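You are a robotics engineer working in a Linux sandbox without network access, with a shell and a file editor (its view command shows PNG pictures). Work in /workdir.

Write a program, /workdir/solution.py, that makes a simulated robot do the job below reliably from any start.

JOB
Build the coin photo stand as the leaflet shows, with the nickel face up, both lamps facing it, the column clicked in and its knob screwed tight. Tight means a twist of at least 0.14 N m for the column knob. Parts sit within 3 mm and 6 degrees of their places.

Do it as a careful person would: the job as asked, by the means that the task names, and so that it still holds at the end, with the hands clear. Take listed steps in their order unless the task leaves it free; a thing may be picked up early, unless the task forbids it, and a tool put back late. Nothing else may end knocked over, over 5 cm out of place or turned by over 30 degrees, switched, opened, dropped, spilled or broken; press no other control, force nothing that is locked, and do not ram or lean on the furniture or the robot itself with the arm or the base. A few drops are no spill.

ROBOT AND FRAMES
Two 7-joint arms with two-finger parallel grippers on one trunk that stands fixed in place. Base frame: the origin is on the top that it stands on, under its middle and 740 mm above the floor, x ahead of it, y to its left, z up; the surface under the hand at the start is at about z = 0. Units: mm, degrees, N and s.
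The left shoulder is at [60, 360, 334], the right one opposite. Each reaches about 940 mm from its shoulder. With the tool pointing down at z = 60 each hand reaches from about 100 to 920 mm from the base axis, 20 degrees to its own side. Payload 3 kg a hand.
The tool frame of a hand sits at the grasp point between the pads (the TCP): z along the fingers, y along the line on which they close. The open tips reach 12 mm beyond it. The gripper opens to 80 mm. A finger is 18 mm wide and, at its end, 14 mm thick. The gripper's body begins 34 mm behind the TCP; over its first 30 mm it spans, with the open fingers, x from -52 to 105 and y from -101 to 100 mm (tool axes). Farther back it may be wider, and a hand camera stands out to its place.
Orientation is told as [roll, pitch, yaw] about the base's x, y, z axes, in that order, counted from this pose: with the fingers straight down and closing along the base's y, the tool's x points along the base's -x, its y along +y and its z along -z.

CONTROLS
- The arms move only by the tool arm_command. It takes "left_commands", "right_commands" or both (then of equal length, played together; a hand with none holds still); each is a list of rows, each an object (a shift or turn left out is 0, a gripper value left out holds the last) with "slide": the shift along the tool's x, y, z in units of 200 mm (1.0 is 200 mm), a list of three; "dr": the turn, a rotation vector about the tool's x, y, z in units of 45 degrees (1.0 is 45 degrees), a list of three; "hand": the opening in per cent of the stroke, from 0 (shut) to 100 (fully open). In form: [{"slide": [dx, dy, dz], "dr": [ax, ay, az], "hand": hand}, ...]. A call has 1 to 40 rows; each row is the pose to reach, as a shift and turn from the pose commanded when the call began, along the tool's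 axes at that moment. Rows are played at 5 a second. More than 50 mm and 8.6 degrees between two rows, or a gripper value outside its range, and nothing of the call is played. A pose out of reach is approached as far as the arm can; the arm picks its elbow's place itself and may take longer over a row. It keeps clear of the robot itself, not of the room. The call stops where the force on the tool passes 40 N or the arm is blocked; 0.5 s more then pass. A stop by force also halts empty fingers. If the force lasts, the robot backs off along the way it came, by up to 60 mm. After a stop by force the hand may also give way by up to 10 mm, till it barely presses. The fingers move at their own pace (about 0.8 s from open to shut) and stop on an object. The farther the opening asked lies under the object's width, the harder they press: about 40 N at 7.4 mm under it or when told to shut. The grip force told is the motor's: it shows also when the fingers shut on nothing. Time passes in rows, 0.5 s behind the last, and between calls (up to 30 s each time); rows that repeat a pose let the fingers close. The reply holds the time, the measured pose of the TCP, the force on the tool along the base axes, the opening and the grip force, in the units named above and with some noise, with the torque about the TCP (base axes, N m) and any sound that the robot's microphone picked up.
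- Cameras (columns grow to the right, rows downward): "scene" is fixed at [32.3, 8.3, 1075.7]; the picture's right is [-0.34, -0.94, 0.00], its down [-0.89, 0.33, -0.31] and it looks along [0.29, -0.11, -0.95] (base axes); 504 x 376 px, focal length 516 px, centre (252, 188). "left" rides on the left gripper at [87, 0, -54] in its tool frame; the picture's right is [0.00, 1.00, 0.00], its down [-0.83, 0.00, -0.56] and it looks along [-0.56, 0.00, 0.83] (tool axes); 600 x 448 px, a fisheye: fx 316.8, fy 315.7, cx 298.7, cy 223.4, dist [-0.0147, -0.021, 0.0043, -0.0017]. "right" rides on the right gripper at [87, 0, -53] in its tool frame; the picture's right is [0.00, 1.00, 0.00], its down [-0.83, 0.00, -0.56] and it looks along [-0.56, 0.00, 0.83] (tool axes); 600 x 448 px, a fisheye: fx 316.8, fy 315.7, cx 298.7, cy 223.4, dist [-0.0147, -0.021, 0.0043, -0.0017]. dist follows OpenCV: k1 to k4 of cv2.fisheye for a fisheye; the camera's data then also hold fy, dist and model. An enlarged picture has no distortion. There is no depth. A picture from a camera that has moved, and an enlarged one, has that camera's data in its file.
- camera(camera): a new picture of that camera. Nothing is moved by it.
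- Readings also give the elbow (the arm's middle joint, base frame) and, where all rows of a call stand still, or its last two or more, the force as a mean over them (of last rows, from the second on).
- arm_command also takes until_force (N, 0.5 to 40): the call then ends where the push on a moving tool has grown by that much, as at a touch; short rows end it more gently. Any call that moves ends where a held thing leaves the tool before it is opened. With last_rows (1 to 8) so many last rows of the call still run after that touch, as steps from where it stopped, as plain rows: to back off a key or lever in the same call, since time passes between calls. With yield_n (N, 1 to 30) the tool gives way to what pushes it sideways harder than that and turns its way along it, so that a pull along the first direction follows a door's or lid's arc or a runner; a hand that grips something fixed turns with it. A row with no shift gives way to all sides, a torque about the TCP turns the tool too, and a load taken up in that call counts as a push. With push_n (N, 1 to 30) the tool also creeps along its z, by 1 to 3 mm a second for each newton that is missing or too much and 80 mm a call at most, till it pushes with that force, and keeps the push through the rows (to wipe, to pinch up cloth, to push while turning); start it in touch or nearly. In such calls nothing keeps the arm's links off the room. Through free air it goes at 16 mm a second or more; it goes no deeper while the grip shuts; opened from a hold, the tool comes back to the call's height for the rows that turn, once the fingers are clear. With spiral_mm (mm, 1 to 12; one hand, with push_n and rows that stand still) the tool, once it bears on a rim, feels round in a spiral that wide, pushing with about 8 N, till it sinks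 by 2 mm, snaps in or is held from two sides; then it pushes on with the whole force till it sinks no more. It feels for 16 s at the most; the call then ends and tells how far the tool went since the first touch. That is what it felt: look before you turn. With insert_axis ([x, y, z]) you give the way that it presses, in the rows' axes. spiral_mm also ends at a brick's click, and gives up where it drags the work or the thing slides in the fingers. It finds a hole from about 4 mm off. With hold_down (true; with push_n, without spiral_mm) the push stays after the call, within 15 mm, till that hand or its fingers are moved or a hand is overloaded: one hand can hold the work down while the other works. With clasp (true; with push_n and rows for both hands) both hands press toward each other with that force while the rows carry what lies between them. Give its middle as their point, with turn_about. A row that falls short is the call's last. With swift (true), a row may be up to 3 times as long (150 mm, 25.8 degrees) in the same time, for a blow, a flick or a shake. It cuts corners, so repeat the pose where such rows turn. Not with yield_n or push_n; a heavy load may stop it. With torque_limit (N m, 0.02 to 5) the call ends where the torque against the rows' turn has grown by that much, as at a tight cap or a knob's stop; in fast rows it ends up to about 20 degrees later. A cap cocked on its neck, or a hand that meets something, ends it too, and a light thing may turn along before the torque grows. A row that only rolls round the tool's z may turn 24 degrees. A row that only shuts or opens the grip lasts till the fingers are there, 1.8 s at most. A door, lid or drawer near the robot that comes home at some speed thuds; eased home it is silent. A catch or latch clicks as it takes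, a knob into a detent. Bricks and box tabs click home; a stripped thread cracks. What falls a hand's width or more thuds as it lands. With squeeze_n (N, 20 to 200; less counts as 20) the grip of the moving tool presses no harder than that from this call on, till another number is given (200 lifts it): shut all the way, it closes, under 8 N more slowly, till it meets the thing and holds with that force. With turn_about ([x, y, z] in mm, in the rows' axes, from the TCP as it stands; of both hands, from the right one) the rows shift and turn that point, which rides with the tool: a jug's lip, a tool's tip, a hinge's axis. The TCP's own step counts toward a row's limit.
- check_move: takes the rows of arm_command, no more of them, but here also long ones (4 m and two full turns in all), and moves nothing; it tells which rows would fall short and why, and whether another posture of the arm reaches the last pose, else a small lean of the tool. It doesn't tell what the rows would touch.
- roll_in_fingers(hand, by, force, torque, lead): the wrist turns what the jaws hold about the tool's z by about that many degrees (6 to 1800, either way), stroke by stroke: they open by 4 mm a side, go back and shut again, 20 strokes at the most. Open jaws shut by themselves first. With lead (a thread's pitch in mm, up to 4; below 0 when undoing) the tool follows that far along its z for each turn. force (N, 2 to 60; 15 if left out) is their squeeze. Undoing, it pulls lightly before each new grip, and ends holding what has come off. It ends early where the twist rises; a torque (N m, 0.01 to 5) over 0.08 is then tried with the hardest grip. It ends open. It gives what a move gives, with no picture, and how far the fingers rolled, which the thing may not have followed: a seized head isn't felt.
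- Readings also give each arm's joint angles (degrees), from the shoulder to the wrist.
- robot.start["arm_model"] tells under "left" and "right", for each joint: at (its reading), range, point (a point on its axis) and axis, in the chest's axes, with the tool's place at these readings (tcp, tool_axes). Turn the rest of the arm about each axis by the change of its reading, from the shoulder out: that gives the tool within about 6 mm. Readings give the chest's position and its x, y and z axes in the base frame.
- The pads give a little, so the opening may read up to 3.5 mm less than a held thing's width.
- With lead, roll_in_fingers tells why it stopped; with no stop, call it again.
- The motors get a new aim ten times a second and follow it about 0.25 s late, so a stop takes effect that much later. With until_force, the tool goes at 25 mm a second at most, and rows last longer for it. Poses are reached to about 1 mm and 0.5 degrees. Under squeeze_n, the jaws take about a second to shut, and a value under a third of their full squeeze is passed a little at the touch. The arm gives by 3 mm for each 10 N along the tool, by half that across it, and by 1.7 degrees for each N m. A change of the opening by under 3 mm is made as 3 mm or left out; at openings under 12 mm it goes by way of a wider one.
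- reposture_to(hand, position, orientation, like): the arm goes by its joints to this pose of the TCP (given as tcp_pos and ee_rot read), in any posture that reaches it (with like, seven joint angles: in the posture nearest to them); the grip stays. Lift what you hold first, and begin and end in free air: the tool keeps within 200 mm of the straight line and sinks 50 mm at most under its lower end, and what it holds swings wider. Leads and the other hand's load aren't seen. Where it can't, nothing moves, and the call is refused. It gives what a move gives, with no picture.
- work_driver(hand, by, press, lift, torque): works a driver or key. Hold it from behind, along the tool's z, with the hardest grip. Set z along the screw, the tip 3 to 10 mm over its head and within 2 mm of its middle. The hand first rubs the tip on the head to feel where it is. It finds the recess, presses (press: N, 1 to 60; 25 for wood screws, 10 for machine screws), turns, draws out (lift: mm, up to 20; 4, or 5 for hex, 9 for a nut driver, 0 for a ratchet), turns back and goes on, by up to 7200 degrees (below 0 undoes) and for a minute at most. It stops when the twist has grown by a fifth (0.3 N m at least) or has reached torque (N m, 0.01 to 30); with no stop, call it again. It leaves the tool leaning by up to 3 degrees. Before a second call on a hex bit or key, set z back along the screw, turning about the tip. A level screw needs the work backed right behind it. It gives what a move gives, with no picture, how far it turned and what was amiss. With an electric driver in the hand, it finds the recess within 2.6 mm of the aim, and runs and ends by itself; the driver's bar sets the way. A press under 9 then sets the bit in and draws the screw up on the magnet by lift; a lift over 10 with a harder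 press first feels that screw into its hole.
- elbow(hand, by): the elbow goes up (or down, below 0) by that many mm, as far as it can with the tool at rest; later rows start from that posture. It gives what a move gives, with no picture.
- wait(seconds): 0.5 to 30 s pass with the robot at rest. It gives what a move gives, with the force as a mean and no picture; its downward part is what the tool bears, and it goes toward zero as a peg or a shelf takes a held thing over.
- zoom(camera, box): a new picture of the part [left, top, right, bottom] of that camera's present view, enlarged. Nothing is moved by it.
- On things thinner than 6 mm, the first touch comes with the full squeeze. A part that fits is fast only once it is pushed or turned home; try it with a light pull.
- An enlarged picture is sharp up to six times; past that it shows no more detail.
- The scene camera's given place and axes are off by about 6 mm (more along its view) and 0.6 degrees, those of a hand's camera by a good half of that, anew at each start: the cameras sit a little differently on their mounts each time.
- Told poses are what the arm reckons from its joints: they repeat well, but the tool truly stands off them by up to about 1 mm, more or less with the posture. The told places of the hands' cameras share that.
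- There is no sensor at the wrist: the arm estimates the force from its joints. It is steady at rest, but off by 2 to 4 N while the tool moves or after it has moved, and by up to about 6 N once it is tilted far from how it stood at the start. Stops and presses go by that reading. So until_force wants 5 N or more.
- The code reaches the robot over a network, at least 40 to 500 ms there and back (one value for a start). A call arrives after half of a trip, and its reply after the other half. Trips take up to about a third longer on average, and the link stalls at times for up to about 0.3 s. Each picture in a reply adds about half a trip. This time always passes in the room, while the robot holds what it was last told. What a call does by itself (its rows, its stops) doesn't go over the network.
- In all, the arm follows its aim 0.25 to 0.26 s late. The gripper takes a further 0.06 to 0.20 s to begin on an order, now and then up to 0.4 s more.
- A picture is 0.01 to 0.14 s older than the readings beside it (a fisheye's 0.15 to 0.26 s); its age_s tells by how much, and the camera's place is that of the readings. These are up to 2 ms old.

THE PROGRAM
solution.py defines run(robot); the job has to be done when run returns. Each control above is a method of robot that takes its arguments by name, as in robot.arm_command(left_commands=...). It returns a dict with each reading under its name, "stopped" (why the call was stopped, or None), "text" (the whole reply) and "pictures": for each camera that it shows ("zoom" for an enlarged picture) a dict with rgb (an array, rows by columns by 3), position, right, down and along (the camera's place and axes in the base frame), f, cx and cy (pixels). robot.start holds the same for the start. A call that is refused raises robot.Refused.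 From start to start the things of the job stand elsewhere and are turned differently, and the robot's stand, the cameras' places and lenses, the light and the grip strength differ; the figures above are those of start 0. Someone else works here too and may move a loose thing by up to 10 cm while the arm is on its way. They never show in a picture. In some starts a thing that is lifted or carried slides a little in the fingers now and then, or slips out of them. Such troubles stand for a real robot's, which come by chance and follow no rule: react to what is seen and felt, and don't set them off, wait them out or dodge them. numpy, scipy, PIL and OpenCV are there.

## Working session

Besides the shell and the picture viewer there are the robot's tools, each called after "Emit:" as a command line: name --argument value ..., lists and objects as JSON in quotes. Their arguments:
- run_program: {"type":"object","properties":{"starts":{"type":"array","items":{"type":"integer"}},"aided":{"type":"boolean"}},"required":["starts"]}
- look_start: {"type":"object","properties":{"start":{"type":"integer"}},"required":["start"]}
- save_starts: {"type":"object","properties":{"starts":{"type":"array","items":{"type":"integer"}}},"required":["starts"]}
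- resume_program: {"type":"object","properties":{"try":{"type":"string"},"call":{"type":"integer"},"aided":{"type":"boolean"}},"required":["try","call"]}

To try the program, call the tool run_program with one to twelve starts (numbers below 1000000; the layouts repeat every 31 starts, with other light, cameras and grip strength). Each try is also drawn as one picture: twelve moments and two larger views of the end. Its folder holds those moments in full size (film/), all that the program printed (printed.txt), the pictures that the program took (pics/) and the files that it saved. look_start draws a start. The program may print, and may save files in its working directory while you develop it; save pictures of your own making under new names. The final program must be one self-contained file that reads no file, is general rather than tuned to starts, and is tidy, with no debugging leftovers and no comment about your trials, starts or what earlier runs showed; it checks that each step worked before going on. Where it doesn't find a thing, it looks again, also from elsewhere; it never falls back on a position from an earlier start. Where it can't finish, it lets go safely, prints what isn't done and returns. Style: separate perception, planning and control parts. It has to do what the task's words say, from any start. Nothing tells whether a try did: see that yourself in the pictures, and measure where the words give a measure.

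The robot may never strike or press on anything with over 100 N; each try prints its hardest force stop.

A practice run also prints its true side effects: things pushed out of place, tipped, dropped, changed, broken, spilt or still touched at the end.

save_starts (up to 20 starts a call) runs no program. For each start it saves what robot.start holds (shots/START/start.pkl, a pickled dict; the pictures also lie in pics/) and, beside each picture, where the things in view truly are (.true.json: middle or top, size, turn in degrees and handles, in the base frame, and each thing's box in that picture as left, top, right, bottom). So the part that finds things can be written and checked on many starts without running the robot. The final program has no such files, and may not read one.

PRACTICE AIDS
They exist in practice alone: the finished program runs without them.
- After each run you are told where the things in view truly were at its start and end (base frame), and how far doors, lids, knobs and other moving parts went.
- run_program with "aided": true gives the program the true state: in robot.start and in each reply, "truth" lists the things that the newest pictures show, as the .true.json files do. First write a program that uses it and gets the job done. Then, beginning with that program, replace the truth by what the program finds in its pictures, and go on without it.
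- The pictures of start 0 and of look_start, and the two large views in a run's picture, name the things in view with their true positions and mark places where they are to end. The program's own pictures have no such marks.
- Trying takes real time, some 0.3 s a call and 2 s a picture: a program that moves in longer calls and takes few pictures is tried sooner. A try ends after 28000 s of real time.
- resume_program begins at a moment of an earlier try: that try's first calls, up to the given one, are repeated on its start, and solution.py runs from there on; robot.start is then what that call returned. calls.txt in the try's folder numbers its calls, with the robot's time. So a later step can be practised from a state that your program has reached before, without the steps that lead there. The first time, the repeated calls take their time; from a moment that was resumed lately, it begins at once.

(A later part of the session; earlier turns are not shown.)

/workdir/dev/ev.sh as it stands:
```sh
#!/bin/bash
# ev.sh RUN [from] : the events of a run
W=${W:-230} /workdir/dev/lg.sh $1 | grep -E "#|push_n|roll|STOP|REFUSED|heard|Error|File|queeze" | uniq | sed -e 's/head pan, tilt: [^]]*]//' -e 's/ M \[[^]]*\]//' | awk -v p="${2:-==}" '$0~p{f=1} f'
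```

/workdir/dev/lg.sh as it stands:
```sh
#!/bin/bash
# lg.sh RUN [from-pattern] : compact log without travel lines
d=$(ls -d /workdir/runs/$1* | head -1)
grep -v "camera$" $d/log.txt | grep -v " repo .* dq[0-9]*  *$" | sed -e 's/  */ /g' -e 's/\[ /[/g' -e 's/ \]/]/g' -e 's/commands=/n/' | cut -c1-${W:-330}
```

```bash
cd /workdir && for s in 5 6; do echo "=========== $s"; W=200 dev/ev.sh 021_start$s | grep -vE "^ # (inspect|base|miss|guide)" | head -90; done
```

```text
=========== 5
 # == coin stage 0
 # plan right 2.96 tilts 0.01 0.02 seat
91 t157 arm_ r n4 queeze_n=40.0 [267.7 280. 27.8] [0. 0. 120.] w 46.8 g 32.3 F [0.2 -0.3 1.8] 
 # held 0.79 [-0.33 0.33 -0.03 -0.05 1.03 0.]
 # held 0.76 [0.1 -0.03 0.21 0.07 0.05 -0.]
106 t173 arm_ r n8 il_force=9 [355.9 45. 37.7] [0. -1. 148.] w 46.8 g 31.6 F [-2.1 -0.5 1.3] STOP 
 # down [-0.56 -0.12 0.19 0.02 0.26 0.05]
 # seated 0.77 [-0.05 -0.11 -0.01 -0.3 0.31 0.]
 # == nickel capsule 0
118 reposture_to REFUSED it found no way there; nothing moved {'position': [297.0, 458.0, 86.0], 'orientation': [-0.0, 12.0, 30.0], 'like': [45.0, -65.0, -95.0, 167.0, -77.0, 71.0, 56.0]}
119 # check every row is in reach
 # plan left 12.97 tilts 15.0 15.0 [530. -220. 0.]
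136 t224 arm_ l n4 queeze_n=25 [261. 438.2 17.6] [0. -15. -75.] w 28.5 g 22.9 F [-1. -0.3 1.3] 
139 reposture_to REFUSED it found no way there; nothing moved {'position': [476.0, 521.0, 160.0], 'orientation': [30.0, -6.0, -33.0], 'like': [-24.0, 0.0, -4.0, 151.0, -93.0, 9.0, 31.0]}
140 # check every row is in reach
 # held 0.77 [-2. -0.06 1.25 0.03 -0.08 -0.01]
 # SETBACK the arm falls short
 # == nickel capsule 1
 # SETBACK the arm falls short
 # == nickel capsule 2
164 reposture_to REFUSED it found no way there; nothing moved {'position': [260.0, 440.0, 46.0], 'orientation': [0.0, -15.0, -75.0], 'like': [-56.0, 20.0, 6.0, 158.0, -136.0, -15.0, 11.0]}
165 # check every row is in reach
 # held 0.75 [-0.01 -0.09 0.3 0.07 0.31 -0.02]
174 t277 arm_ l n6 il_force=9 [261.2 440. 17.6] [0. -15. -75.] w 28.5 g 22.3 F [-0.2 0.6 2.2] STOP 
 # down [0.61 0.49 -0.98 -0.19 -0.17 0.07]
181 reposture_to REFUSED it found no way there; nothing moved {'position': [297.0, 459.0, 86.0], 'orientation': [0.0, 12.0, 30.0], 'like': [46.0, -49.0, -92.0, 167.0, -69.0, 57.0, 52.0]}
182 # check every row is in reach
 # plan left 12.99 tilts 15.0 15.0 [370. -260. 8.]
200 t324 arm_ l n4 queeze_n=25 [262.1 439.5 16.6] [0. 15. 105.] w 28.5 g 25.1 F [-1. 1.7 3.] 
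203 reposture_to REFUSED it found no way there; nothing moved {'position': [473.0, 542.0, 162.0], 'orientation': [-28.0, 15.0, 165.0], 'like': [-31.0, 0.0, 1.0, 150.0, -95.0, 9.0, -128.0]}
204 # check every row is in reach
 # held 0.83 [-1.35 -0.25 0.63 0.18 0.62 0.05]
 # SETBACK the arm falls short
 # == nickel capsule 3
 # SETBACK the arm falls short
 # == nickel capsule 4
228 reposture_to REFUSED it found no way there; nothing moved {'position': [262.0, 438.0, 46.0], 'orientation': [0.0, 14.0, 105.0], 'like': [-53.0, 19.0, 4.0, 158.0, -136.0, -15.0, -168.0]}
229 # check every row is in reach
 # held 0.81 [-0.12 -0.21 0.4 -0.05 -0.47 -0.01]
239 t378 arm_ l n6 il_force=9 [262.5 437.9 16.8] [0. 14. 105.] w 28.5 g 25.7 F [-0.1 1.1 3.] STOP 
 # down [-0.27 -0.41 -1.15 0.16 -0.35 0.02]
245 reposture_to REFUSED it found no way there; nothing moved {'position': [264.0, 444.0, 96.0], 'orientation': [0.0, -12.0, 60.0], 'like': [-97.0, -13.0, 68.0, 167.0, -143.0, -10.0, -184.0]}
246 # check left hand would fall short: row 3 (row 3: the arm would meet the robot's body; short by 14.0 mm and 7.0 degrees; another posture of the arm reaches the last pose)
249 reposture_to REFUSED it found no way there; nothing moved {'position': [303.0, 440.0, 86.0], 'orientation': [0.0, 12.0, -0.0], 'like': [53.0, -51.0, -91.0, 167.0, -73.0, 61.0, 32.0]}
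250 # check every row is in reach
 # plan left 12.99 tilts 15.0 15.0 [370. -260. 8.]
268 t427 arm_ l n4 queeze_n=25 [262.5 438.2 17.2] [0. 15. 105.] w 28.5 g 23.4 F [0.1 0.6 2.] 
271 reposture_to REFUSED it found no way there; nothing moved {'position': [474.0, 537.0, 161.0], 'orientation': [-28.0, 13.0, 161.0], 'like': [-29.0, 1.0, -1.0, 150.0, -95.0, 9.0, -134.0]}
272 # check every row is in reach
 # held 0.83 [-1.34 -0.18 0.69 -0.05 0.23 -0.01]
287 t455 arm_ l n6 il_force=9 [370.2 -258.7 24.9] [0. 15. -75.] w 28.5 g 23.2 F [0.4 0.5 2.7] STOP 
 # down [0.39 0.01 -0.92 0.15 0.23 0.18]
 # == nickel capsule 5
 # plan left 4.12 tilts 0.0 0.04 seat
304 t478 arm_ l n4 queeze_n=25 [369.7 -259.8 24.7] [0. -0. -135.] w 28.5 g 23.5 F [-0.1 0.3 0.6] 
 # held 0.77 [-0.88 -0.1 0.73 0.06 -0.25 -0.]
 # held 0.81 [-0.31 0. 0.4 0.05 -0.41 -0.]
321 t498 arm_ l n8 il_force=9 [356. 44.9 50.7] [0. 1. -92.] w 28.5 g 24.0 F [-1.1 0.8 2.4] STOP 
 # down [0.41 0.37 -0.68 0.06 0.12 -0.13]
 # seated 0.86 [-0.22 0.41 -0.41 -0.22 -0.43 -0.]
 # == diffuser tube 0
 # plan right 1.07 tilts 0.01 0.04 seat
346 t534 arm_ r n4 queeze_n=20 [343.1 261.3 38.3] [0. -0. 45.] w 55.5 g 18.9 F [-1. 1.2 2.2] 
 # held 0.73 [-1.17 -0.11 0.7 -0.13 0.28 0.]
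 # held 0.78 [0.16 0.17 -0.22 -0.02 0.01 0.]
362 t555 arm_ r n2 il_force=11 [356.3 45.7 54.1] [0. -0. -137.] w 56.0 g 19.1 F [-1.4 -1.1 1.3] STOP 
 # down [-0.14 -0.37 -0.44 -0.3 -0.01 0.2]
 # seated 0.83 [-0.11 -0.04 -0.51 0. 0.07 0.]
 # == lamp 0
 # plan right 8.68 tilts 30.01 29.96 seat
383 t581 arm_ r n4 queeze_n=60 [227.1 356.1 65.1] [0. -30. 126.] w 16.0 g 32.1 F [-1.7 0.5 0.1] 
 # held 0.82 [0.13 0.04 -0.46 -0.19 -1.35 0.16]
 # held 0.8 [-0.05 -0.07 0.16 0.02 0.03 0.05]
398 t598 arm_ r n2 il_force=11 [356.6 111.4 67.2] [-0. -29. 178.] w 16.0 g 32.1 F [-3.1 0.9 0.6] STOP 
 # down [-0.11 0.08 0.47 0.05 -0.22 -0.08]
 # seated 0.82 [-0.34 -0.05 0.19 -0.06 0.26 0.07]
 # == lamp 0
 # plan right 2.48 tilts 0.02 0.04 seat
424 t631 arm_ r n4 queeze_n=60 [439.6 283.3 64.9] [-0. 0. 9.] w 36.2 g 32.3 F [-1.5 0.5 2.2] 
 # held 0.6 [0.03 0.07 -0.44 -0.11 -1.7 0.24]
 # held 0.65 [-0.19 0.09 0.12 0.09 0.26 0.11]
443 t658 arm_ r n2 il_force=11 [354. -21.4 66.7] [-0. 1. -91.] w 36.0 g 31.8 F [-1.7 -1.7 1.4] STOP 
 # down [0.33 -0.15 -0.08 -0.05 0.13 -0.06]
 # seated 0.68 [0.04 -0.56 -0.86 -0.45 0.09 0.39]
 # == column 0
 # plan right 2.18 tilts 0.03 0.05 seat
466 t688 arm_ r n4 queeze_n=70 [405.3 -154.4 123.9] [-0. 0. -1.] w 20.0 g 32.6 F [-1.9 -1.6 -0.4] 
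 # held 0.8 [-0.61 0.01 1.01 0. -0.01 -0.2]
 # held 0.77 [0.15 0.25 -0.09 -0.02 -0.06 -0.13]
481 t706 arm_ r n7 il_force=11 [432.6 42.2 123.2] [-0. 0. 88.] w 20.0 g 32.1 F [-2.4 -0.4 1.5] STOP 
=========== 6
 # == coin stage 0
 # plan left 3.04 tilts 0.01 0.08 seat
85 t147 arm_ l n4 queeze_n=40.0 [250. 12.4 29.2] [0. -0. 15.] w 46.9 g 34.8 F [-2.7 -0.6 -1.7] 
 # held 0.73 [-1.01 1.13 0.12 0.03 0.16 -0.]
 # held 0.7 [-0.07 -0.61 -0.43 0.25 0.54 -0.]
100 t166 arm_ l n9 il_force=9 [310.9 -132.8 39.4] [0. -1. -169.] w 46.9 g 35.2 F [-2. 0. 0.5] STOP 
 # down [-0.04 0.62 0.85 0.08 0.31 0.23]
 # seated 0.74 [-0.3 0.61 0.28 -0.41 -0.56 -0.]
 # == nickel capsule 0
 # plan right 9.81 tilts 30.35 0.06 seat
131 t213 arm_ r n4 queeze_n=25 [214.6 148.9 21.7] [9. 29. -163.] w 28.6 g 20.9 F [-0.1 -0.4 0.] 
 # held 0.74 [-1.39 0.12 0.8 0.03 0.55 0.]
 # held 0.76 [0.05 0.15 0.28 0.1 -0.05 -0.]
146 t229 arm_ r n8 il_force=9 [311.2 -133.2 51.] [0. -1. 101.] w 28.6 g 20.9 F [-1. 0.1 2.2] STOP 
 # down [0.02 -0.02 -0.86 0.05 -0.06 0.16]
 # seated 0.83 [-0.13 -0.15 -0.83 -0.04 -0.2 0.]
 # == diffuser tube 0
 # plan left 1.08 tilts 0.01 0.07 seat
172 t266 arm_ l n4 queeze_n=20 [348.8 87.5 39.1] [-0. -0. -90.] w 55.4 g 17.4 F [-2.1 1.3 -0.8] 
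 # held 0.75 [-0.39 1.04 0.71 0.36 0.57 -0.]
 # held 0.74 [-0.02 0.04 0.07 -0.04 0.02 0.]
187 t281 arm_ l n2 il_force=11 [310.6 -132.2 54.9] [0. -1. -65.] w 55.8 g 18.2 F [-0.8 0.2 0.7] STOP 
 # down [0.34 0.1 -0.31 0.06 0.07 0.11]
 # seated 0.83 [0.25 0.02 -0.15 -0.14 0.39 0.]
 # == lamp 0
 # plan left 6.56 tilts 30.0 30.0 [580.53 199.07 18.]
211 t321 arm_ l n4 queeze_n=60 [512.3 132.1 33.] [0. 30. -178.] w 16.0 g 35.2 F [-2.7 1. -0.9] 
 # held 0.82 [-1.61 1.01 0.52 -0.39 1.52 0.05]
224 t340 arm_ l n6 il_force=9 [554.6 181. 33.1] [-0. 29. 32.] w 16.0 g 35.2 F [-2.5 -1.1 1.] STOP 
 # down [-1.5 -0.2 -0.6 -0.1 0.32 -0.24]
 # == lamp 1
 # plan left 7.51 tilts 0.01 0.0 [549.8 144. 18.]
243 t371 arm_ l n4 queeze_n=60 [532. 168.9 18.7] [-0. 0. 32.] w 16.0 g 35.0 F [-2.3 1. 0.1] 
 # held 0.78 [-0.2 0.87 -0.61 0.42 0.5 -0.08]
255 t387 arm_ l n6 il_force=9 [549.4 200.3 18.4] [0. -0. -90.] w 16.0 g 35.3 F [-0.7 1.7 -1.1] STOP 
 # down [0.43 0.53 -0.25 0.13 0.11 0.13]
 # == lamp 2
 # plan left 11.78 tilts 60.0 30.05 seat
272 t406 arm_ l n5 il_force=10 [550. 206.7 22.4] [0. 60. 90.] w 29.1 g 0.0 F [-1.7 -0.3 -1.5] STOP 
 # SETBACK the fingers met something
 # == lamp 3
 # plan right 1.77 tilts 0.01 0.09 seat
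291 t434 arm_ r n4 queeze_n=60 [276.1 239.8 56.8] [0. 0. 124.] w 36.0 g 35.3 F [-0.9 0.2 1.2] 
 # held 0.81 [-0.07 0.27 0.28 0.15 -0.7 -0.08]
 # held 0.83 [0.02 -0.34 0.15 -0.1 0.06 -0.05]
307 t451 arm_ r n2 il_force=11 [372.5 -154.6 66.7] [0. 1. 160.] w 36.0 g 34.8 F [0.1 0.2 1.3] STOP 
 # down [0.21 0.34 -0.66 0.06 -0.06 -0.23]
 # seated 0.72 [-0.14 0.29 0. -0.07 0.06 0.02]
 # == lamp 0
 # plan left 12.07 tilts 60.0 29.99 seat
334 t486 arm_ l n4 queeze_n=60 [549.2 206.4 22.5] [-4. 60. 87.] w 16.0 g 34.8 F [-1.8 -1. 4.1] 
 # held 0.8 [-0.04 0.83 -0.05 0.16 -1.13 -0.05]
 # held 0.8 [0.4 0.25 0.3 -0.08 0.12 -0.01]
353 t511 arm_ l n2 il_force=11 [248.5 -113.1 72.6] [0. -30. 70.] w 16.0 g 35.6 F [-2.3 -1.5 -0.2] STOP 
 # down [0.5 0.36 0.86 0.15 -0.15 0.18]
 # seated 0.78 [0.42 0.33 0.03 0.05 -0.35 -0.07]
 # == column 0
 # plan left 4.05 tilts 14.99 15.0 seat
373 t535 arm_ l n4 queeze_n=70 [412.7 -375.2 123.9] [0. -15. -94.] w 20.1 g 35.0 F [-2.4 -0.3 0.5] 
 # held 0.79 [0.68 1.24 0. 0.12 -0.67 0.02]
 # held 0.76 [-0. 0.23 -0.23 -0.04 -0.03 -0.02]
389 t553 arm_ l n7 il_force=11 [284.8 -204.3 123.3] [0. -15. 160.] w 20.1 g 35.3 F [0.6 0.2 0.8] STOP 
 # down [0.42 0.02 0.49 0.09 -0.37 -0.03]
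391 t557 arm_ l n8 push_n=30 [284.9 -204.9 121.9] [0. -14. 160.] w 20.1 g 35.8 F [-6.1 8.1 28.3] heard: snap
 # SETBACK the arm falls short
 # == column 1
 # plan left 1.67 tilts 0.03 0.05 seat
406 t576 arm_ l n4 queeze_n=70 [285.3 -203.7 123.5] [-0. 0. -110.] w 20.1 g 34.9 F [-4. 1.6 0.1] 
407 t579 arm_ l n13 [286.3 -203.5 186.8] [0. 0. -110.] w 20.1 g 34.5 F [-2.1 0.7 -1.3] heard: pop
 # held 0.66 [-1.31 0.3 3.24 0.76 -1.05 -0.05]
 # held 0.73 [-0.81 -0.26 0.44 -0.07 0.26 -0.06]
421 t595 arm_ l n7 il_force=11 [282.1 -206.2 126.5] [1. 1. -20.] w 20.1 g 34.5 F [-2.6 1.5 0.7] STOP 
 # down [-1.02 -0.1 0.88 0.01 0.16 -0.04]
423 t598 arm_ l n8 push_n=30 [283. -205.8 125.] [0. 1. -20.] w 20.1 g 35.5 F [-5.5 16.3 28.5] heard: snap
 # SETBACK the arm falls short
 # == column 2
 # plan left 1.67 tilts 1.55 0.07 seat
440 t621 arm_ l n4 queeze_n=70 [284.8 -205.3 121.8] [-0. -0. -110.] w 20.1 g 35.4 F [-3.8 1.4 -0.1] 
441 t625 arm_ l n14 [286. -205.3 187.8] [-0. -0. -110.] w 20.1 g 35.6 F [-1.1 -0.3 -1.8] heard: pop
 # held 0.75 [-1.96 -0.4 2.11 0.6 -0.51 -0.11]
 # held 0.7 [-0.69 0.1 0.14 0.05 0.3 -0.03]
455 t640 arm_ l n7 il_force=11 [286.1 -209.4 125.9] [0. 0. 160.] w 20.1 g 35.0 F [-1. 0.3 1.3] STOP 
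 # down [-0.56 -0.23 0.71 -0.18 0.12 0.14]
457 t644 arm_ l n8 push_n=30 [286.2 -210.1 124.5] [0. 0. 160.] w 20.1 g 34.8 F [-4.6 7.6 28.6] heard: snap
 # SETBACK the arm falls short
 # == column 3
 # plan left 1.68 tilts 0.04 0.06 seat
472 t663 arm_ l n4 queeze_n=70 [284.6 -207. 123.9] [-0. 0. -110.] w 20.1 g 35.0 F [-4.4 0.5 0.2] 
473 t666 arm_ l n13 [285.5 -206.9 186.8] [-0. 0. -110.] w 20.1 g 35.2 F [-1.4 -0.3 -2.5] heard: pop
 # held 0.64 [-3.86 0.74 2.99 0.97 -0.1 -0.01]
```

```bash
cd /workdir && d=runs/021_start5; sed -n '/^136 /,/^164 /p' $d/log.txt | grep -v "camera$" | sed -e 's/  */ /g' | cut -c1-330; echo; sed -n '/^200 /,/^228 /p' $d/log.txt | grep -v "camera$" | sed -e 's/  */ /g' | cut -c1-330
```

```text
136 t224 arm_ l commands=4 queeze_n=25 [261. 438.2 17.6] [ 0. -15. -75.] w 28.5 g 22.9 F [-1. -0.3 1.3] M [ 0.06 -0.28 0.15] 
137 t226 arm_ l commands=6 [261.3 438.3 47.6] [ 0. -15. -75.] w 28.5 g 22.7 F [-0.6 1.2 0.2] M [-0.18 -0.28 0.14] 
138 t227 arm_ l commands=1 [260.9 437.7 77.6] [ 0. -15. -75.] w 28.5 g 22.6 F [0.3 1.5 0.3] M [0. 0.03 0.03] 
139 reposture_to REFUSED it found no way there; nothing moved {'position': [476.0, 521.0, 160.0], 'orientation': [30.0, -6.0, -33.0], 'like': [-24.0, 0.0, -4.0, 151.0, -93.0, 9.0, 31.0]}
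140 # check every row is in reach
141 t229 arm_ l commands=4 [335.9 471.6 85. ] [ 10. -7. -64.] q [-38,9,-4,156,-127,-12,24] w 28.5 g 22.4 F [-0.2 -0.9 -0.6] M [ 0.15 -0.01 0.11] 
142 t231 arm_ l commands=4 [407.1 500.9 111. ] [ 20. -4. -50.] q [-31,5,-5,154,-112,-3,26] w 28.5 g 23.3 F [0.5 0. 1.3] M [-0.05 -0.04 0.2 ] 
143 t233 arm_ l commands=4 [472.2 520.2 156.9] [ 29. -6. -34.] q [-27,0,-2,151,-94,8,31] w 28.5 g 22.9 F [ 1.1 0.4 -0.8] M [-0.11 -0.01 -0.03] 
144 t234 arm_ l commands=1 [476.2 521.2 160.8] [ 30. -6. -33.] q [-26,0,-2,151,-92,9,30] w 28.5 g 23.1 F [ 1.2 1.1 -0.7] M [-0.28 -0.09 -0.06] 
145 t236 repo l [505.5 547.1 318.6] [ 44. -4. -31.] q [-1,-21,-20,150,-76,30,11] w 28.5 g 22.8 F [3. 1.3 0.6] M [-0.22 0.15 0.25] dq1 
146 t237 repo l [476.2 521.6 371.1] [ 30. -6. -33.] q [28,-42,-42,149,-59,53,-9] w 28.5 g 22.6 F [2. 2.3 0.8] M [-0.26 -0.03 -0.11] dq1 
147 t239 repo l [613.3 386.7 429. ] [ 24. -18. -2.] q [38,-12,-32,121,-38,59,25] w 28.5 g 21.7 F [2. 2.5 1.6] M [-0.34 0.14 0.21] dq4 
148 t241 repo l [666.1 92.5 396.6] [ 10. -24. 25.] q [54,16,-27,93,-19,66,62] w 28.5 g 23.2 F [2.4 1.9 1.8] M [-0.12 0.08 0.14] dq2 
149 t244 repo l [ 531.1 -219.5 255.6] [ 0. -15. 45.] q [67,45,-20,66,-1,74,98] w 28.5 g 22.7 F [ 1.4 0.6 -0.3] M [-0.1 0.02 0.13] dq2 
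150 t246 repo l [ 529.4 -220. 44.6] [ 0. -15. 45.] q [67,61,-19,69,3,54,100] w 28.5 g 23.2 F [2.2 1.4 1.6] M [-0.1 0.15 0.05] dq1 
 # held 0.77 [-2. -0.06 1.25 0.03 -0.08 -0.01]
155 t250 arm_ l commands=5 [ 528.6 -221.6 22.9] [ 0. -15. 45.] w 28.5 g 22.2 F [1.5 0.9 2.1] M [-0.15 0.04 0.13] 
 # miss [-0.28 -0.11 -0. ]
156 t252 arm_ l commands=6 il_force=9 [ 528.9 -222.4 17.3] [ 0. -15. 45.] w 28.5 g 22.6 F [ 1.8 0.9 10.6] M [-0.03 0.01 0.22] 
 # SETBACK the arm falls short
 # == nickel capsule 1
157 t253 arm_ l commands=4 [ 528.2 -221.4 31.8] [ 0. -15. 45.] w 28.5 g 23.1 F [ 0. 1.8 -1.7] M [-0.08 -0.08 0.09] 
 # SETBACK the arm falls short
 # == nickel capsule 2
158 t255 arm_ l commands=4 [ 528. -222.1 52.6] [ 0. -15. 45.] w 28.5 g 22.3 F [ 0.7 2.3 -0.4] M [-0.26 -0.11 -0.04] 
159 t256 repo l [ 527.5 -222.4 263.1] [ 0. -15. 45.] q [68,45,-21,65,0,74,98] w 28.5 g 22.9 F [1.6 1.3 0.2] M [-0.02 -0.02 0.1 ] dq1 
160 t259 repo l [603.5 90.3 370. ] [ 2. -1. 50.] q [36,10,-10,100,0,72,77] w 28.5 g 23.3 F [0.1 1.3 0.1] M [-0.08 -0.21 0.03] dq1 
161 t262 repo l [476.3 320.7 394. ] [ 0. 0. 50.] q [6,-25,0,135,0,70,56] w 28.5 g 22.0 F [0.9 1. 1.6] M [ 0.04 -0.22 0.06] dq0 
162 t264 repo l [522. 522. 279.5] [ 28. -17. 17.] q [-13,-10,0,143,-46,42,41] w 28.5 g 22.6 F [3.2 2.5 1. ] M [-0.14 0.27 0.19] dq2 
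163 t266 repo l [451.3 558.5 127.1] [ 28. 0. -30.] q [-33,5,1,150,-91,13,26] w 28.5 g 23.0 F [3.1 1.1 1.4] M [-0.15 0.24 0.08] dq3 
164 reposture_to REFUSED it found no way there; nothing moved {'position': [260.0, 440.0, 46.0], 'orientation': [0.0, -15.0, -75.0], 'like': [-56.0, 20.0, 6.0, 158.0, -136.0, -15.0, 11.0]}

200 t324 arm_ l commands=4 queeze_n=25 [262.1 439.5 16.6] [ 0. 15. 105.] w 28.5 g 25.1 F [-1. 1.7 3. ] M [-0.09 -0.11 0.37] 
201 t325 arm_ l commands=6 [261.8 439.9 47.1] [ 0. 15. 105.] w 28.5 g 25.3 F [-0.9 0.3 -0.8] M [-0.03 -0.37 0.09] 
202 t326 arm_ l commands=1 [261.7 440. 77.6] [ 0. 15. 105.] w 28.5 g 25.4 F [-1. 0.1 0.2] M [ 0.15 -0.25 -0.03] 
203 reposture_to REFUSED it found no way there; nothing moved {'position': [473.0, 542.0, 162.0], 'orientation': [-28.0, 15.0, 165.0], 'like': [-31.0, 0.0, 1.0, 150.0, -95.0, 9.0, -128.0]}
204 # check every row is in reach
205 t328 arm_ l commands=4 [333.2 473.6 83.4] [ -8. 8. 121.] q [-44,10,2,155,-132,-12,-147] w 28.5 g 24.9 F [-0.3 1.3 0.6] M [-0.22 -0.25 -0.02] 
206 t330 arm_ l commands=4 [396.2 505.3 105.2] [-18. 8. 139.] q [-36,6,-1,153,-119,-4,-138] w 28.5 g 25.2 F [-0.6 -0.1 -0.6] M [-0.02 -0.08 -0.11] 
207 t332 arm_ l commands=4 [449.2 530.3 139.4] [-25. 12. 156.] q [-33,2,0,151,-103,4,-133] w 28.5 g 25.0 F [1.2 1.3 0. ] M [-0.09 -0.13 -0.04] 
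208 t333 arm_ l commands=3 [473.1 541.8 162.1] [-28. 15. 165.] q [-31,0,1,150,-95,10,-129] w 28.5 g 25.0 F [2.6 1.8 1.2] M [-0.41 0.1 0.04] 
209 t335 repo l [473.1 541.9 292. ] [-28. 15. 165.] q [4,-25,-29,155,-58,28,-169] w 28.5 g 25.2 F [2.5 2.1 0.4] M [-0.25 0.17 -0.02] dq0 
210 t338 repo l [628.9 364.8 341.1] [ -7. 31. -138.] q [20,-3,-14,126,-39,48,-106] w 28.5 g 25.5 F [2. 2.4 2.3] M [-0.38 0.33 0.01] dq1 
211 t340 repo l [615.4 26.4 315.4] [ 12. 16. -87.] q [37,19,-1,96,-21,67,-43] w 28.5 g 25.1 F [2.8 2.5 2.3] M [-0.22 0.17 0.02] dq1 
212 t342 repo l [ 369.1 -260.1 262.2] [ -0. 15. -45.] q [55,41,11,67,-2,87,20] w 28.5 g 25.4 F [0.4 0.4 0.8] M [-0.06 -0.13 0.42] dq1 
213 t344 repo l [ 369.4 -259.9 51.9] [ -0. 15. -45.] q [54,56,11,73,-5,66,20] w 28.5 g 25.4 F [0.3 1.6 0.6] M [-0.08 0.07 0.2 ] dq0 
 # held 0.83 [-1.35 -0.25 0.63 0.18 0.62 0.05]
218 t348 arm_ l commands=5 [ 368.9 -259.3 30.1] [ 0. 14. -45.] w 28.5 g 24.7 F [0.5 1.6 1.2] M [-0.03 -0.06 0.22] 
 # miss [-0.24 0.45 -0. ]
219 t350 arm_ l commands=6 il_force=9 [ 369.6 -260.3 24.5] [ -0. 14. -45.] w 28.5 g 25.9 F [-1.1 2.3 7.4] M [-0.02 0.01 0.37] 
 # SETBACK the arm falls short
 # == nickel capsule 3
220 t352 arm_ l commands=4 [ 368.5 -259.3 40.6] [ 0. 14. -45.] w 28.5 g 25.0 F [ 1. 1.3 -0.2] M [ 0.03 0.07 -0.02] 
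 # SETBACK the arm falls short
 # == nickel capsule 4
221 t353 arm_ l commands=4 [ 368.8 -259.3 60.4] [ 0. 14. -45.] w 28.5 g 25.6 F [ 0.3 2.8 -0.8] M [-0.06 -0.15 0.1 ] 
222 t355 repo l [ 369.6 -258.9 190.3] [ 0. 14. -45.] q [53,43,13,74,-4,77,20] w 28.5 g 25.2 F [-0.4 0.8 0. ] M [ 0.2 -0.07 0.11] dq1 
223 t356 repo l [515.9 -65.6 297.4] [ -3. 9. -56.] q [34,21,11,94,-3,75,-11] w 28.5 g 24.9 F [0. 1.1 0.6] M [ 0. -0.32 0.1 ] dq3 
224 t359 repo l [549. 161.6 369.3] [ -2. 4. -66.] q [19,-2,4,114,-1,72,-43] w 28.5 g 25.6 F [0.2 1.1 1.7] M [ 0.17 -0.03 0.31] dq0 
225 t360 repo l [478.4 356.3 394.5] [ 0. 0. -75.] q [0,-25,0,135,0,70,-74] w 28.5 g 25.1 F [ 0.2 -0.2 0.7] M [ 0.08 -0.06 0.09] dq0 
226 t363 repo l [513.7 544.6 279.9] [ -13. 30. -126.] q [-17,-10,1,143,-46,42,-105] w 28.5 g 25.1 F [0.5 0.9 0.3] M [-0.2 -0.06 0.28] dq1 
227 t366 repo l [450.2 564. 128.6] [-27. 8. 166.] q [-34,5,2,150,-90,13,-137] w 28.5 g 25.4 F [2. 0.3 1.5] M [-0.18 -0.07 0.44] dq1 
228 reposture_to REFUSED it found no way there; nothing moved {'position': [262.0, 438.0, 46.0], 'orientation': [0.0, 14.0, 105.0], 'like': [-53.0, 19.0, 4.0, 158.0, -136.0, -15.0, -168.0]}
```

```bash
cd /workdir && for s in 11 9; do echo "=========== $s"; W=190 dev/ev.sh 021_start$s | grep -vE "^ # (inspect|miss|guide|held)" | head -120; done
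```

```text
=========== 11
 # == coin stage 0
 # plan right 2.85 tilts 0.0 0.06 seat
89 t142 arm_ r n4 queeze_n=40.0 [305.4 128. 28.6] [0. 0. -165.] w 46.5 g 31.9 F [-1.2 1.5 1.7] 
 # base 0.68 [-0.31 -0.6 -0.34 0.04 -0.03 0.04]
 # base 0.7 [0.15 0.08 0.08 0.02 -0.02 0.03]
103 t156 arm_ r n9 il_force=9 [315.4 -46.5 38.3] [-0. -1. 155.] w 46.5 g 32.0 F [0.7 1. 0.1] STOP 
 # down [0.56 -0.38 -0.35 0.07 0.24 0.09]
 # seated 0.76 [-0.03 -0.35 0.31 -0.5 -0.2 -0.]
 # == nickel capsule 0
 # plan right 4.04 tilts 0.0 0.13 seat
123 t178 arm_ r n4 queeze_n=25 [293.5 289.6 24.6] [0. 0. 150.] w 28.3 g 24.8 F [-0.4 1.4 0.8] 
 # base 0.69 [-0.07 -0.03 -0.13 -0.03 0.05 -0.04]
 # base 0.68 [0.22 0.04 0.15 0.01 -0.02 -0.01]
138 t193 arm_ r n7 il_force=9 [316.8 -47.1 50.3] [-0. -0. 170.] w 28.3 g 24.5 F [1.2 0.5 1.2] STOP 
 # down [0.37 -0.12 -1.18 -0.18 -0. -0.09]
 # seated 0.85 [-0.17 0.15 -0.71 0.02 -0.3 -0.]
 # == diffuser tube 0
 # plan right 1.01 tilts 0.02 0.09 seat
157 t213 arm_ r n4 queeze_n=20 [385.1 140.6 38.4] [0. 0. 150.] w 55.4 g 19.3 F [0.3 2.2 1.4] 
 # base 0.75 [-0.51 0.18 -0.3 -0.03 -0.01 -0.04]
 # base 0.73 [-0.01 0.06 -0.08 0.02 -0.01 0.04]
172 t228 arm_ r n2 il_force=11 [316.2 -46.8 54.] [0. -0. 109.] w 55.4 g 19.1 F [-1.7 -0.6 0.1] STOP 
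 # down [0.36 -0.49 -0.77 -0.12 0.05 -0.07]
 # seated 0.82 [-0.13 -0.06 -0.14 0.12 0.12 0.]
 # == lamp 0
181 reposture_to REFUSED it found no way there; nothing moved {'position': [227.0, 327.0, 148.0], 'orientation': [-0.0, -12.0, 150.0], 'like': [57.0, 40.0, 20.0, 92.0, -2.0, 47.0, -76.0]}
182 # check every row is in reach
 # plan right 2.41 tilts 0.01 0.1 seat
191 reposture_to REFUSED it found no way there; nothing moved {'position': [212.0, 317.0, 145.0], 'orientation': [5.0, -3.0, 161.0], 'like': [43.0, 51.0, 46.0, 85.0, -34.0, 65.0, -67.0]}
192 # check every row is in reach
203 t261 arm_ r n4 queeze_n=60 [218.1 332.4 57.4] [0. 0. 167.] w 36.1 g 32.4 F [0.4 1.1 1.4] 
 # base 0.64 [0.81 -0.2 0.42 0.01 0.1 0.01]
 # base 0.66 [-0.04 -0.14 -0.1 -0.03 0.03 -0.07]
220 t278 arm_ r n2 il_force=11 [378. -25.5 67.3] [-0. 1. -160.] w 36.1 g 31.9 F [-0.3 1.5 0.5] STOP 
 # down [-0.4 -0.16 -0.07 0.16 0.18 0.1]
 # seated 0.78 [-0.49 0.18 -0.58 0.29 0.14 -0.07]
 # == lamp 0
 # plan left 11.39 tilts 60.0 29.98 seat
245 t314 arm_ l n5 il_force=10 [387.5 383.9 22.3] [-0. 60. 97.] w 29.4 g 0.2 F [1.1 -0.8 2.5] STOP 
 # SETBACK the fingers met something
 # == lamp 1
 # plan left 15.08 tilts 30.0 59.98 seat
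262 t337 arm_ l n4 queeze_n=60 [387.4 386.6 30.6] [-0. -30. -83.] w 16.1 g 32.4 F [-0.4 -1.3 2.3] 
 # base 0.69 [-0.5 0.34 -0.37 -0.01 -0.03 0.03]
 # base 0.72 [0.35 0.18 -0.02 0. -0. -0.08]
280 t357 arm_ l n2 il_force=11 [258.4 -80.5 73.6] [-0. 61. -71.] w 16.1 g 31.8 F [0.6 -1.9 -1.1] STOP 
 # down [0.79 0.68 0.58 0.09 0.18 -0.26]
 # seated 0.71 [-0.22 -0.34 3.38 -0.82 0.75 0.28]
 # seated 0.66 [-0.79 1.17 0.56 0.4 -0.14 -0.21]
 # == column 0
 # plan left 1.52 tilts 0.01 0.01 seat
305 t383 arm_ l n4 queeze_n=70 [402.9 -252.5 124.1] [0. -0. -2.] w 20.0 g 31.8 F [0.1 -0.3 2.1] 
 # base 0.66 [-0.24 -0.04 0.73 -0.03 0. 0.]
 # base 0.65 [-0. 0.14 0.03 -0.01 -0.01 0.]
321 t402 arm_ l n7 il_force=11 [341.9 -118.7 123.5] [0. 0. -161.] w 20.0 g 31.6 F [-0.1 -1.2 1.5] STOP 
 # down [-0.6 -0.08 1.12 0.09 -0.32 -0.18]
323 t405 arm_ l n8 push_n=30 [342.3 -119.2 121.9] [0. 0. -161.] w 20.0 g 32.3 F [-2.8 6. 27.1] heard: snap
 # SETBACK the arm falls short
 # == column 1
 # plan left 1.47 tilts 0.02 0.03 seat
339 t426 arm_ l n4 queeze_n=70 [342.2 -119. 122.6] [-0. 0. -71.] w 20.0 g 32.0 F [-2.5 -1. 1.8] 
340 t429 arm_ l n13 [342.6 -118.8 184.7] [-0. 0. -71.] w 20.0 g 31.9 F [1.2 -1.6 0.] heard: pop
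 # base 0.66 [-0.99 2.99 -0.3 0.06 -0.01 0.18]
 # base 0.67 [0. -0.02 0.06 -0.01 -0.01 0.01]
354 t444 arm_ l n7 il_force=11 [343.7 -123. 126.9] [0. 1. 19.] w 20.0 g 32.0 F [0.4 0.3 1.5] STOP 
 # down [0.36 -0.37 0.99 0.16 0.15 -0.05]
356 t447 arm_ l n8 push_n=30 [342.7 -122.7 125.] [0. 1. 20.] w 20.0 g 32.0 F [-7.5 11.1 28.9] heard: snap
 # SETBACK the arm falls short
 # == column 2
 # plan left 1.48 tilts 0.0 0.04 seat
372 t467 arm_ l n4 queeze_n=70 [344.2 -122.1 123.7] [0. 0. -71.] w 20.0 g 32.4 F [-1.3 1.3 1.8] 
373 t470 arm_ l n13 [343.7 -121.8 186.2] [0. 0. -71.] w 20.0 g 31.7 F [1.7 -0.5 -0.1] heard: pop
 # base 0.38 [-0.07 0.09 -0.14 -0.02 0.01 0.01]
 # base 0.59 [-0.08 7.2 0.1 0.04 -0. -0.1]
387 t483 arm_ l n7 il_force=11 [346.1 -127.7 129.4] [0. 2. -70.] w 20.0 g 32.3 F [0.6 0.3 0.6] STOP 
 # down [0.55 0.19 1.14 -0.14 0.1 0.01]
389 t486 arm_ l n8 push_n=30 [346.5 -128.3 128.9] [0. 2. -70.] w 20.0 g 32.1 F [-3.6 9.2 26.7] 
390 t489 arm_ l n8 push_n=30 [346.1 -127.8 126.6] [0. 2. -70.] w 20.0 g 31.9 F [-5.5 11.9 26.6] heard: snap
 # SETBACK the arm falls short
 # == column 3
 # plan left 1.48 tilts 0.01 0.05 seat
407 t511 arm_ l n4 queeze_n=70 [347.4 -131.3 123.7] [0. 0. 110.] w 20.0 g 31.6 F [2.5 -0.5 0.4] 
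408 t514 arm_ l n13 [347.5 -131.5 186.1] [0. 0. 110.] w 20.0 g 31.8 F [1.4 0.8 0.] heard: pop
 # base 0.72 [1.02 4.9 -0.19 -0.05 0.03 0.26]
 # base 0.72 [-0.01 -0.03 0.11 -0.02 -0.01 -0.01]
422 t527 arm_ l n7 il_force=11 [347.8 -134.1 128.9] [-0. -0. 109.] w 20.0 g 32.1 F [-0.5 -0.1 3.5] STOP 
 # down [-0.71 -0.23 0.99 -0.05 -0.01 0.2]
424 t530 arm_ l n8 push_n=30 [348.4 -135.1 127.4] [-0. -0. 110.] w 20.0 g 32.0 F [-6.2 7.2 29.2] heard: snap
 # SETBACK the arm falls short
 # == column 4
 # plan left 1.48 tilts 1.1 0.02 seat
440 t550 arm_ l n4 queeze_n=70 [350. -133.1 123.2] [-0. 0. -160.] w 20.0 g 31.6 F [0.4 2.7 0.9] 
441 t553 arm_ l n14 [350.3 -133.3 190.1] [0. 0. -160.] w 20.0 g 32.1 F [0. 0. 1.] heard: pop
 # base 0.65 [-0.17 1.04 0.13 0.07 -0.01 0.12]
 # base 0.63 [-0.09 -0.05 -0.01 0.01 -0. -0.04]
455 t568 arm_ l n7 il_force=11 [347.5 -133.1 125.4] [0. 1. -70.] w 20.0 g 32.0 F [-0.3 -0.7 2.2] STOP 
 # down [-0. 0.33 1.13 -0.04 0.34 0.05]
457 t571 arm_ l n8 push_n=30 [348.2 -133.7 124.8] [0. 0. -70.] w 20.0 g 31.8 F [-5. 9.8 27.9] 
458 t573 arm_ l n8 push_n=30 [348.2 -133.8 124.7] [0. 0. -70.] w 20.0 g 32.0 F [-5.3 7.6 27.1] 
459 t575 arm_ l n8 push_n=30 [348.3 -133.8 124.6] [0. 0. -70.] w 20.0 g 32.0 F [-5.8 8.7 29.1] 
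 # SETBACK the arm falls short
 # == column 5
 # SETBACK the arm finds no way there
 # == column 6
 # SETBACK the arm finds no way there
 # == column 7
 # SETBACK the arm finds no way there
 # == column 8
 # SETBACK the arm finds no way there
 # == column 9
 # SETBACK the arm finds no way there
 # == column 10
 # SETBACK the arm finds no way there
 # == column 11
 # SETBACK the arm finds no way there
 # real time 645.88 cpu 62.4
=========== 9
 # == coin stage 0
 # plan right 2.93 tilts 0.0 0.04 seat
89 t154 arm_ r n4 queeze_n=40.0 [278. 264.1 28.4] [0. -0. 120.] w 46.2 g 36.9 F [1.2 -0.3 2.] 
 # base 0.71 [-0.62 1.26 -0.41 0.01 -0.01 0.06]
 # base 0.69 [-0.03 -0.26 0. -0.05 -0.01 -0.02]
104 t172 arm_ r n8 il_force=9 [376.9 40.3 38.4] [0. -1. 162.] w 46.2 g 36.8 F [-0.5 -0.7 2.1] STOP 
 # down [0.03 -0.05 0.41 -0.13 0.02 -0.05]
 # seated 0.73 [-0.13 -0.05 0.2 -0.32 1.06 -0.]
 # == nickel capsule 0
 # plan right 13.63 tilts 10.25 7.63 [568.1 -340.02 5.71]
128 t239 arm_ r n4 queeze_n=25 [215. 383.6 17.6] [-1. -10. 154.] w 29.6 g 21.5 F [0.4 1.4 0.8] 
141 t258 arm_ r n5 il_force=9 [571.2 -342. 16.9] [3. -11. -1.] w 29.6 g 21.4 F [0.4 -0.2 2.] STOP 
 # down [-1.03 -0.42 1.41 0.05 0.11 0.15]
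 # == nickel capsule 1
 # SETBACK the nickel capsule is not where it was
 # == nickel capsule 2
 # found nickel capsule 0.75 [572.15 -339.76 5.28] [0.02 -0.02 1.]
 # plan right 3.92 tilts 0.0 0.08 seat
172 t303 arm_ r n4 queeze_n=25 [571.7 -340.1 17.3] [0. 0. 75.] w 28.5 g 21.9 F [0.2 -0.4 2.5] 
 # base 0.7 [-0.07 -0.18 0.18 0.07 0.03 0.02]
 # base 0.71 [-0.26 0.04 -0.13 -0.02 -0.01 0.03]
189 t324 arm_ r n8 il_force=9 [377.8 40.1 51.1] [0. 1. 176.] w 28.5 g 21.8 F [-0.4 1.2 1.3] STOP 
 # down [-0.26 0.04 -0.91 0.05 0.05 -0.19]
 # seated 0.85 [-0.28 -0.46 -0.77 0.07 -0.41 -0.]
 # == diffuser tube 0
 # plan right 1.03 tilts 0.01 0.04 seat
208 t347 arm_ r n4 queeze_n=20 [363.2 242.9 39.1] [0. 0. -165.] w 55.5 g 18.2 F [0.2 0.6 -0.6] 
 # base 0.7 [0.3 -0. 0.1 0.03 0.01 -0.04]
 # base 0.73 [-0.04 -0.11 -0.23 -0.01 -0. -0.]
223 t365 arm_ r n2 il_force=11 [376.9 40.6 54.8] [0. -1. 177.] w 55.5 g 18.6 F [1.5 -1.1 0.5] STOP 
 # down [0.08 0.02 -0.41 -0.18 -0.09 0.14]
 # seated 0.75 [-0.04 -0.48 -0.25 -0.07 0.34 0.]
 # == lamp 0
 # plan right 2.32 tilts 0.03 0.03 seat
243 t389 arm_ r n4 queeze_n=60 [379.1 366.3 63.8] [-2. 0. 81.] w 35.9 g 36.8 F [-0.2 0.4 1.9] 
 # base 0.65 [1.18 -0.3 0.33 0.01 0. -0.09]
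 # base 0.68 [0.13 -0.06 0.03 -0. -0.01 0.02]
 # down [-0.04 -0.96 -1.04 -0.52 -0.11 0.02]
 # SETBACK the arm falls short
 # == lamp 1
 # plan right 1.01 tilts 0.0 0.04 seat
276 t433 arm_ r n4 queeze_n=60 [396.8 99.7 65.2] [0. 0. -108.] w 35.9 g 37.0 F [0.9 -0.6 1.] 
 # base 0.61 [-0.46 0.11 -0.22 -0.02 0.05 0.15]
 # base 0.71 [0.07 -0.19 0.01 -0.01 0.01 -0.11]
293 t456 arm_ r n2 il_force=11 [357.1 -19.9 65.] [0. 0. 72.] w 35.9 g 37.0 F [1.5 -0.7 1.5] STOP 
 # down [-0.13 0.59 -0.55 0.22 0.08 0.06]
 # seated 0.78 [-0.09 0.22 -0.71 -0.12 -0.07 -0.27]
 # == lamp 0
 # plan left 15.24 tilts 60.0 30.02 seat
317 t489 arm_ l n5 il_force=10 [309.3 484.7 23.] [0. 60. 109.] w 48.8 g 0.0 F [2.5 1.3 0.5] STOP 
 # SETBACK the fingers met something
 # == lamp 1
 # plan left 19.4 tilts 60.0 30.02 seat
333 t511 arm_ l n5 il_force=10 [309.5 485. 23.1] [-0. 60. 109.] w 48.8 g 0.0 F [-0.8 1.5 -2.4] STOP 
 # SETBACK the fingers met something
 # == lamp 2
 # plan left 14.09 tilts 45.0 45.0 [550.17 320.1 0.]
349 t532 arm_ l n4 queeze_n=60 [310.2 482.2 17.8] [-0. 45. 109.] w 35.1 g 37.0 F [1.2 1.1 0.7] 
359 t547 arm_ l n5 il_force=9 [558.3 324.7 67.7] [-0. -44. -150.] w 35.1 g 37.1 F [-0.8 -0.3 -0.7] STOP 
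 # down [-0.25 0.19 0.37 0.02 0.05 0.04]
 # == lamp 3
 # plan left 0.73 tilts 0.01 0.02 seat
375 t568 arm_ l n4 queeze_n=60 [551.8 321.4 57.] [0. -0. -60.] w 15.9 g 36.6 F [0.6 -0.9 2.1] 
 # base 0.72 [0.51 -0.78 -0.23 -0.01 -0.02 -0.1]
 # base 0.7 [0.01 0.11 -0.04 0. 0.02 0.04]
391 t586 arm_ l n2 il_force=11 [399.6 103.7 67.4] [-0. 1. -18.] w 15.9 g 36.5 F [1.3 0.1 2.3] STOP 
 # down [-0.42 -0.14 0.27 0.17 -0.17 -0.1]
 # seated 0.83 [-0.19 -0.07 0.15 -0.11 0.57 -0.1]
 # == column 0
 # plan left 2.16 tilts 0.04 0.03 seat
412 t614 arm_ l n4 queeze_n=70 [405.6 -154.1 123.8] [0. -0. 180.] w 20.0 g 37.0 F [-1.4 0.7 0.5] 
 # base 0.71 [-0.37 0.44 0.47 -0.03 -0.04 0.06]
 # base 0.69 [-0.17 -0.02 -0.14 -0. 0.01 -0.]
429 t637 arm_ l n7 il_force=11 [304.1 64.8 122.8] [0. -0. -18.] w 20.0 g 36.7 F [0.4 1.3 -0.1] STOP 
 # down [0.17 0.07 -0.34 0.13 -0.01 0.05]
431 t641 arm_ l n8 push_n=30 [304.5 64.4 121.3] [0. -0. -18.] w 20.0 g 37.4 F [-2.9 10.7 30.9] heard: snap
 # SETBACK the arm falls short
 # == column 1
 # plan left 2.75 tilts 0.42 0.06 seat
448 t667 arm_ l n4 queeze_n=70 [304.6 65.4 121.1] [0. 0. -107.] w 20.4 g 36.9 F [-0.3 -0.3 0.7] 
449 t670 arm_ l n14 [305. 65.4 186.7] [0. 0. -107.] w 20.0 g 36.7 F [-0.6 0.8 -1.7] heard: pop
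 # base 0.66 [1.13 3.8 0.14 0.11 0.01 0.66]
 # base 0.66 [0.26 -0.24 -0.08 0. -0.01 -0.01]
463 t687 arm_ l n7 il_force=11 [299.9 66.9 123.2] [-0. 1. 162.] w 20.0 g 37.0 F [0. 0.9 -0.3] STOP 
 # down [-0.49 0.27 0.96 0.01 0.1 0.11]
465 t691 arm_ l n8 push_n=30 [301. 66.5 121.9] [0. 1. 162.] w 20.0 g 36.8 F [-0.1 6.2 28.9] heard: snap
 # SETBACK the arm falls short
 # == column 2
 # plan left 3.12 tilts 0.0 0.06 seat
480 t712 arm_ l n4 queeze_n=70 [300.6 67. 120.9] [0. 1. -108.] w 20.0 g 36.6 F [-0.9 1. 1.2] 
481 t715 arm_ l n13 [300.7 67. 183.2] [0. 1. -108.] w 20.0 g 37.2 F [-0.2 -0.4 -1.7] heard: pop
 # base 0.68 [1.38 4.02 -0.02 -0.05 0.01 -0.53]
 # base 0.72 [0.29 -0.02 0.06 0.01 0.01 0.]
495 t730 arm_ l n7 il_force=11 [297.5 70.6 122.3] [0. -0. -109.] w 20.0 g 36.5 F [-2. -1.7 -0.2] STOP heard: snap
 # down [0.6 -0.84 -1.8 -0.06 0.11 -0.47]
 # seated 0.65 [-0.68 -0.11 -1.94 0.09 0.52 -0.42]
 # == spacer 0
 # plan left 15.72 tilts 15.0 74.98 seat
520 t765 arm_ l n4 queeze_n=40.0 [474.1 -238.7 29.9] [0. -15. 16.] w 31.4 g 37.3 F [1.3 -0.1 1.6] 
 # base 0.61 [0.88 0.5 0.16 -0.03 -0.07 -0.16]
 # base 0.63 [0.08 0.09 0.08 -0. -0.01 0.02]
537 t790 arm_ l n23 il_force=11 [293.4 57.8 105.7] [0. 75. -108.] w 31.4 g 37.1 F [0.6 1.6 2.] STOP 
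 # down [-0.03 0.26 -0.97 -0.13 -0.14 -0.07]
 # seated 0.83 [-0.08 -0.08 -0.67 0.13 0.05 -0.11]
 # == camera arm 0
 # plan left 2.15 tilts 0.02 0.06 seat
559 t819 arm_ l n4 queeze_n=40.0 [331.6 -167.3 23.3] [0. 0. -90.] w 43.7 g 36.5 F [0.4 0.5 0.8] 
 # base 0.62 [-0.87 -0.24 -0.23 -0. 0.05 -0.13]
 # base 0.67 [0.1 0.17 -0.09 0. -0. 0.03]
576 t839 arm_ l n4 il_force=11 [314.6 65. 129.9] [0. -0. -18.] w 44.0 g 37.7 F [2.1 0.8 -0.4] STOP 
 # down [0.21 -0.59 -1.08 -0.15 -0.14 0.21]
 # seated 0.8 [-0.47 -0.07 -2.12 2.51 -0.1 -0.19]
 # == knob 0
 # plan left 3.75 tilts 0.0 0.02 seat
596 t863 arm_ l n4 queeze_n=40.0 [233.6 -241.2 22.8] [0. -0. -150.] w 33.3 g 37.1 F [1.4 -0.5 1.3] 
 # base 0.6 [-0.23 0.17 -0.18 0.02 0. -0.03]
 # base 0.64 [-0.06 -0.32 -0.04 -0. -0. 0.01]
611 t880 arm_ l n9 il_force=9 [297.4 70.4 156.2] [0. 1. 161.] w 33.3 g 36.6 F [-0.6 0.5 0.8] STOP 
 # down [-0.38 0.14 6.68 -0.01 0.08 -0.01]
613 t947 roll l by=1800 force=20 torque=0.22 lead=1.0 [297.9 70.2 153.6] [-0. 1. 121.] w 51.4 g 0.1 F [0.6 -0.7 -0.1] fingers rolled: 940.0 strokes: 6
```

```bash
cd /workdir && ls runs/021_start11 runs/021_start11/film | head -40; tail -30 runs/021_start11/printed.txt | cut -c1-400
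```

```text
runs/021_start11:
calls.txt
film
film.png
log.txt
pics
pics.pkl
printed.txt
solution.py
world.pkl

runs/021_start11/film:
00_0s.png
01_24s.png
02_47s.png
03_101s.png
04_129s.png
05_161s.png
06_202s.png
07_249s.png
08_309s.png
09_405s.png
10_504s.png
11_590s.png
Not fitted: column, spacer, camera arm, knob, macro camera
```

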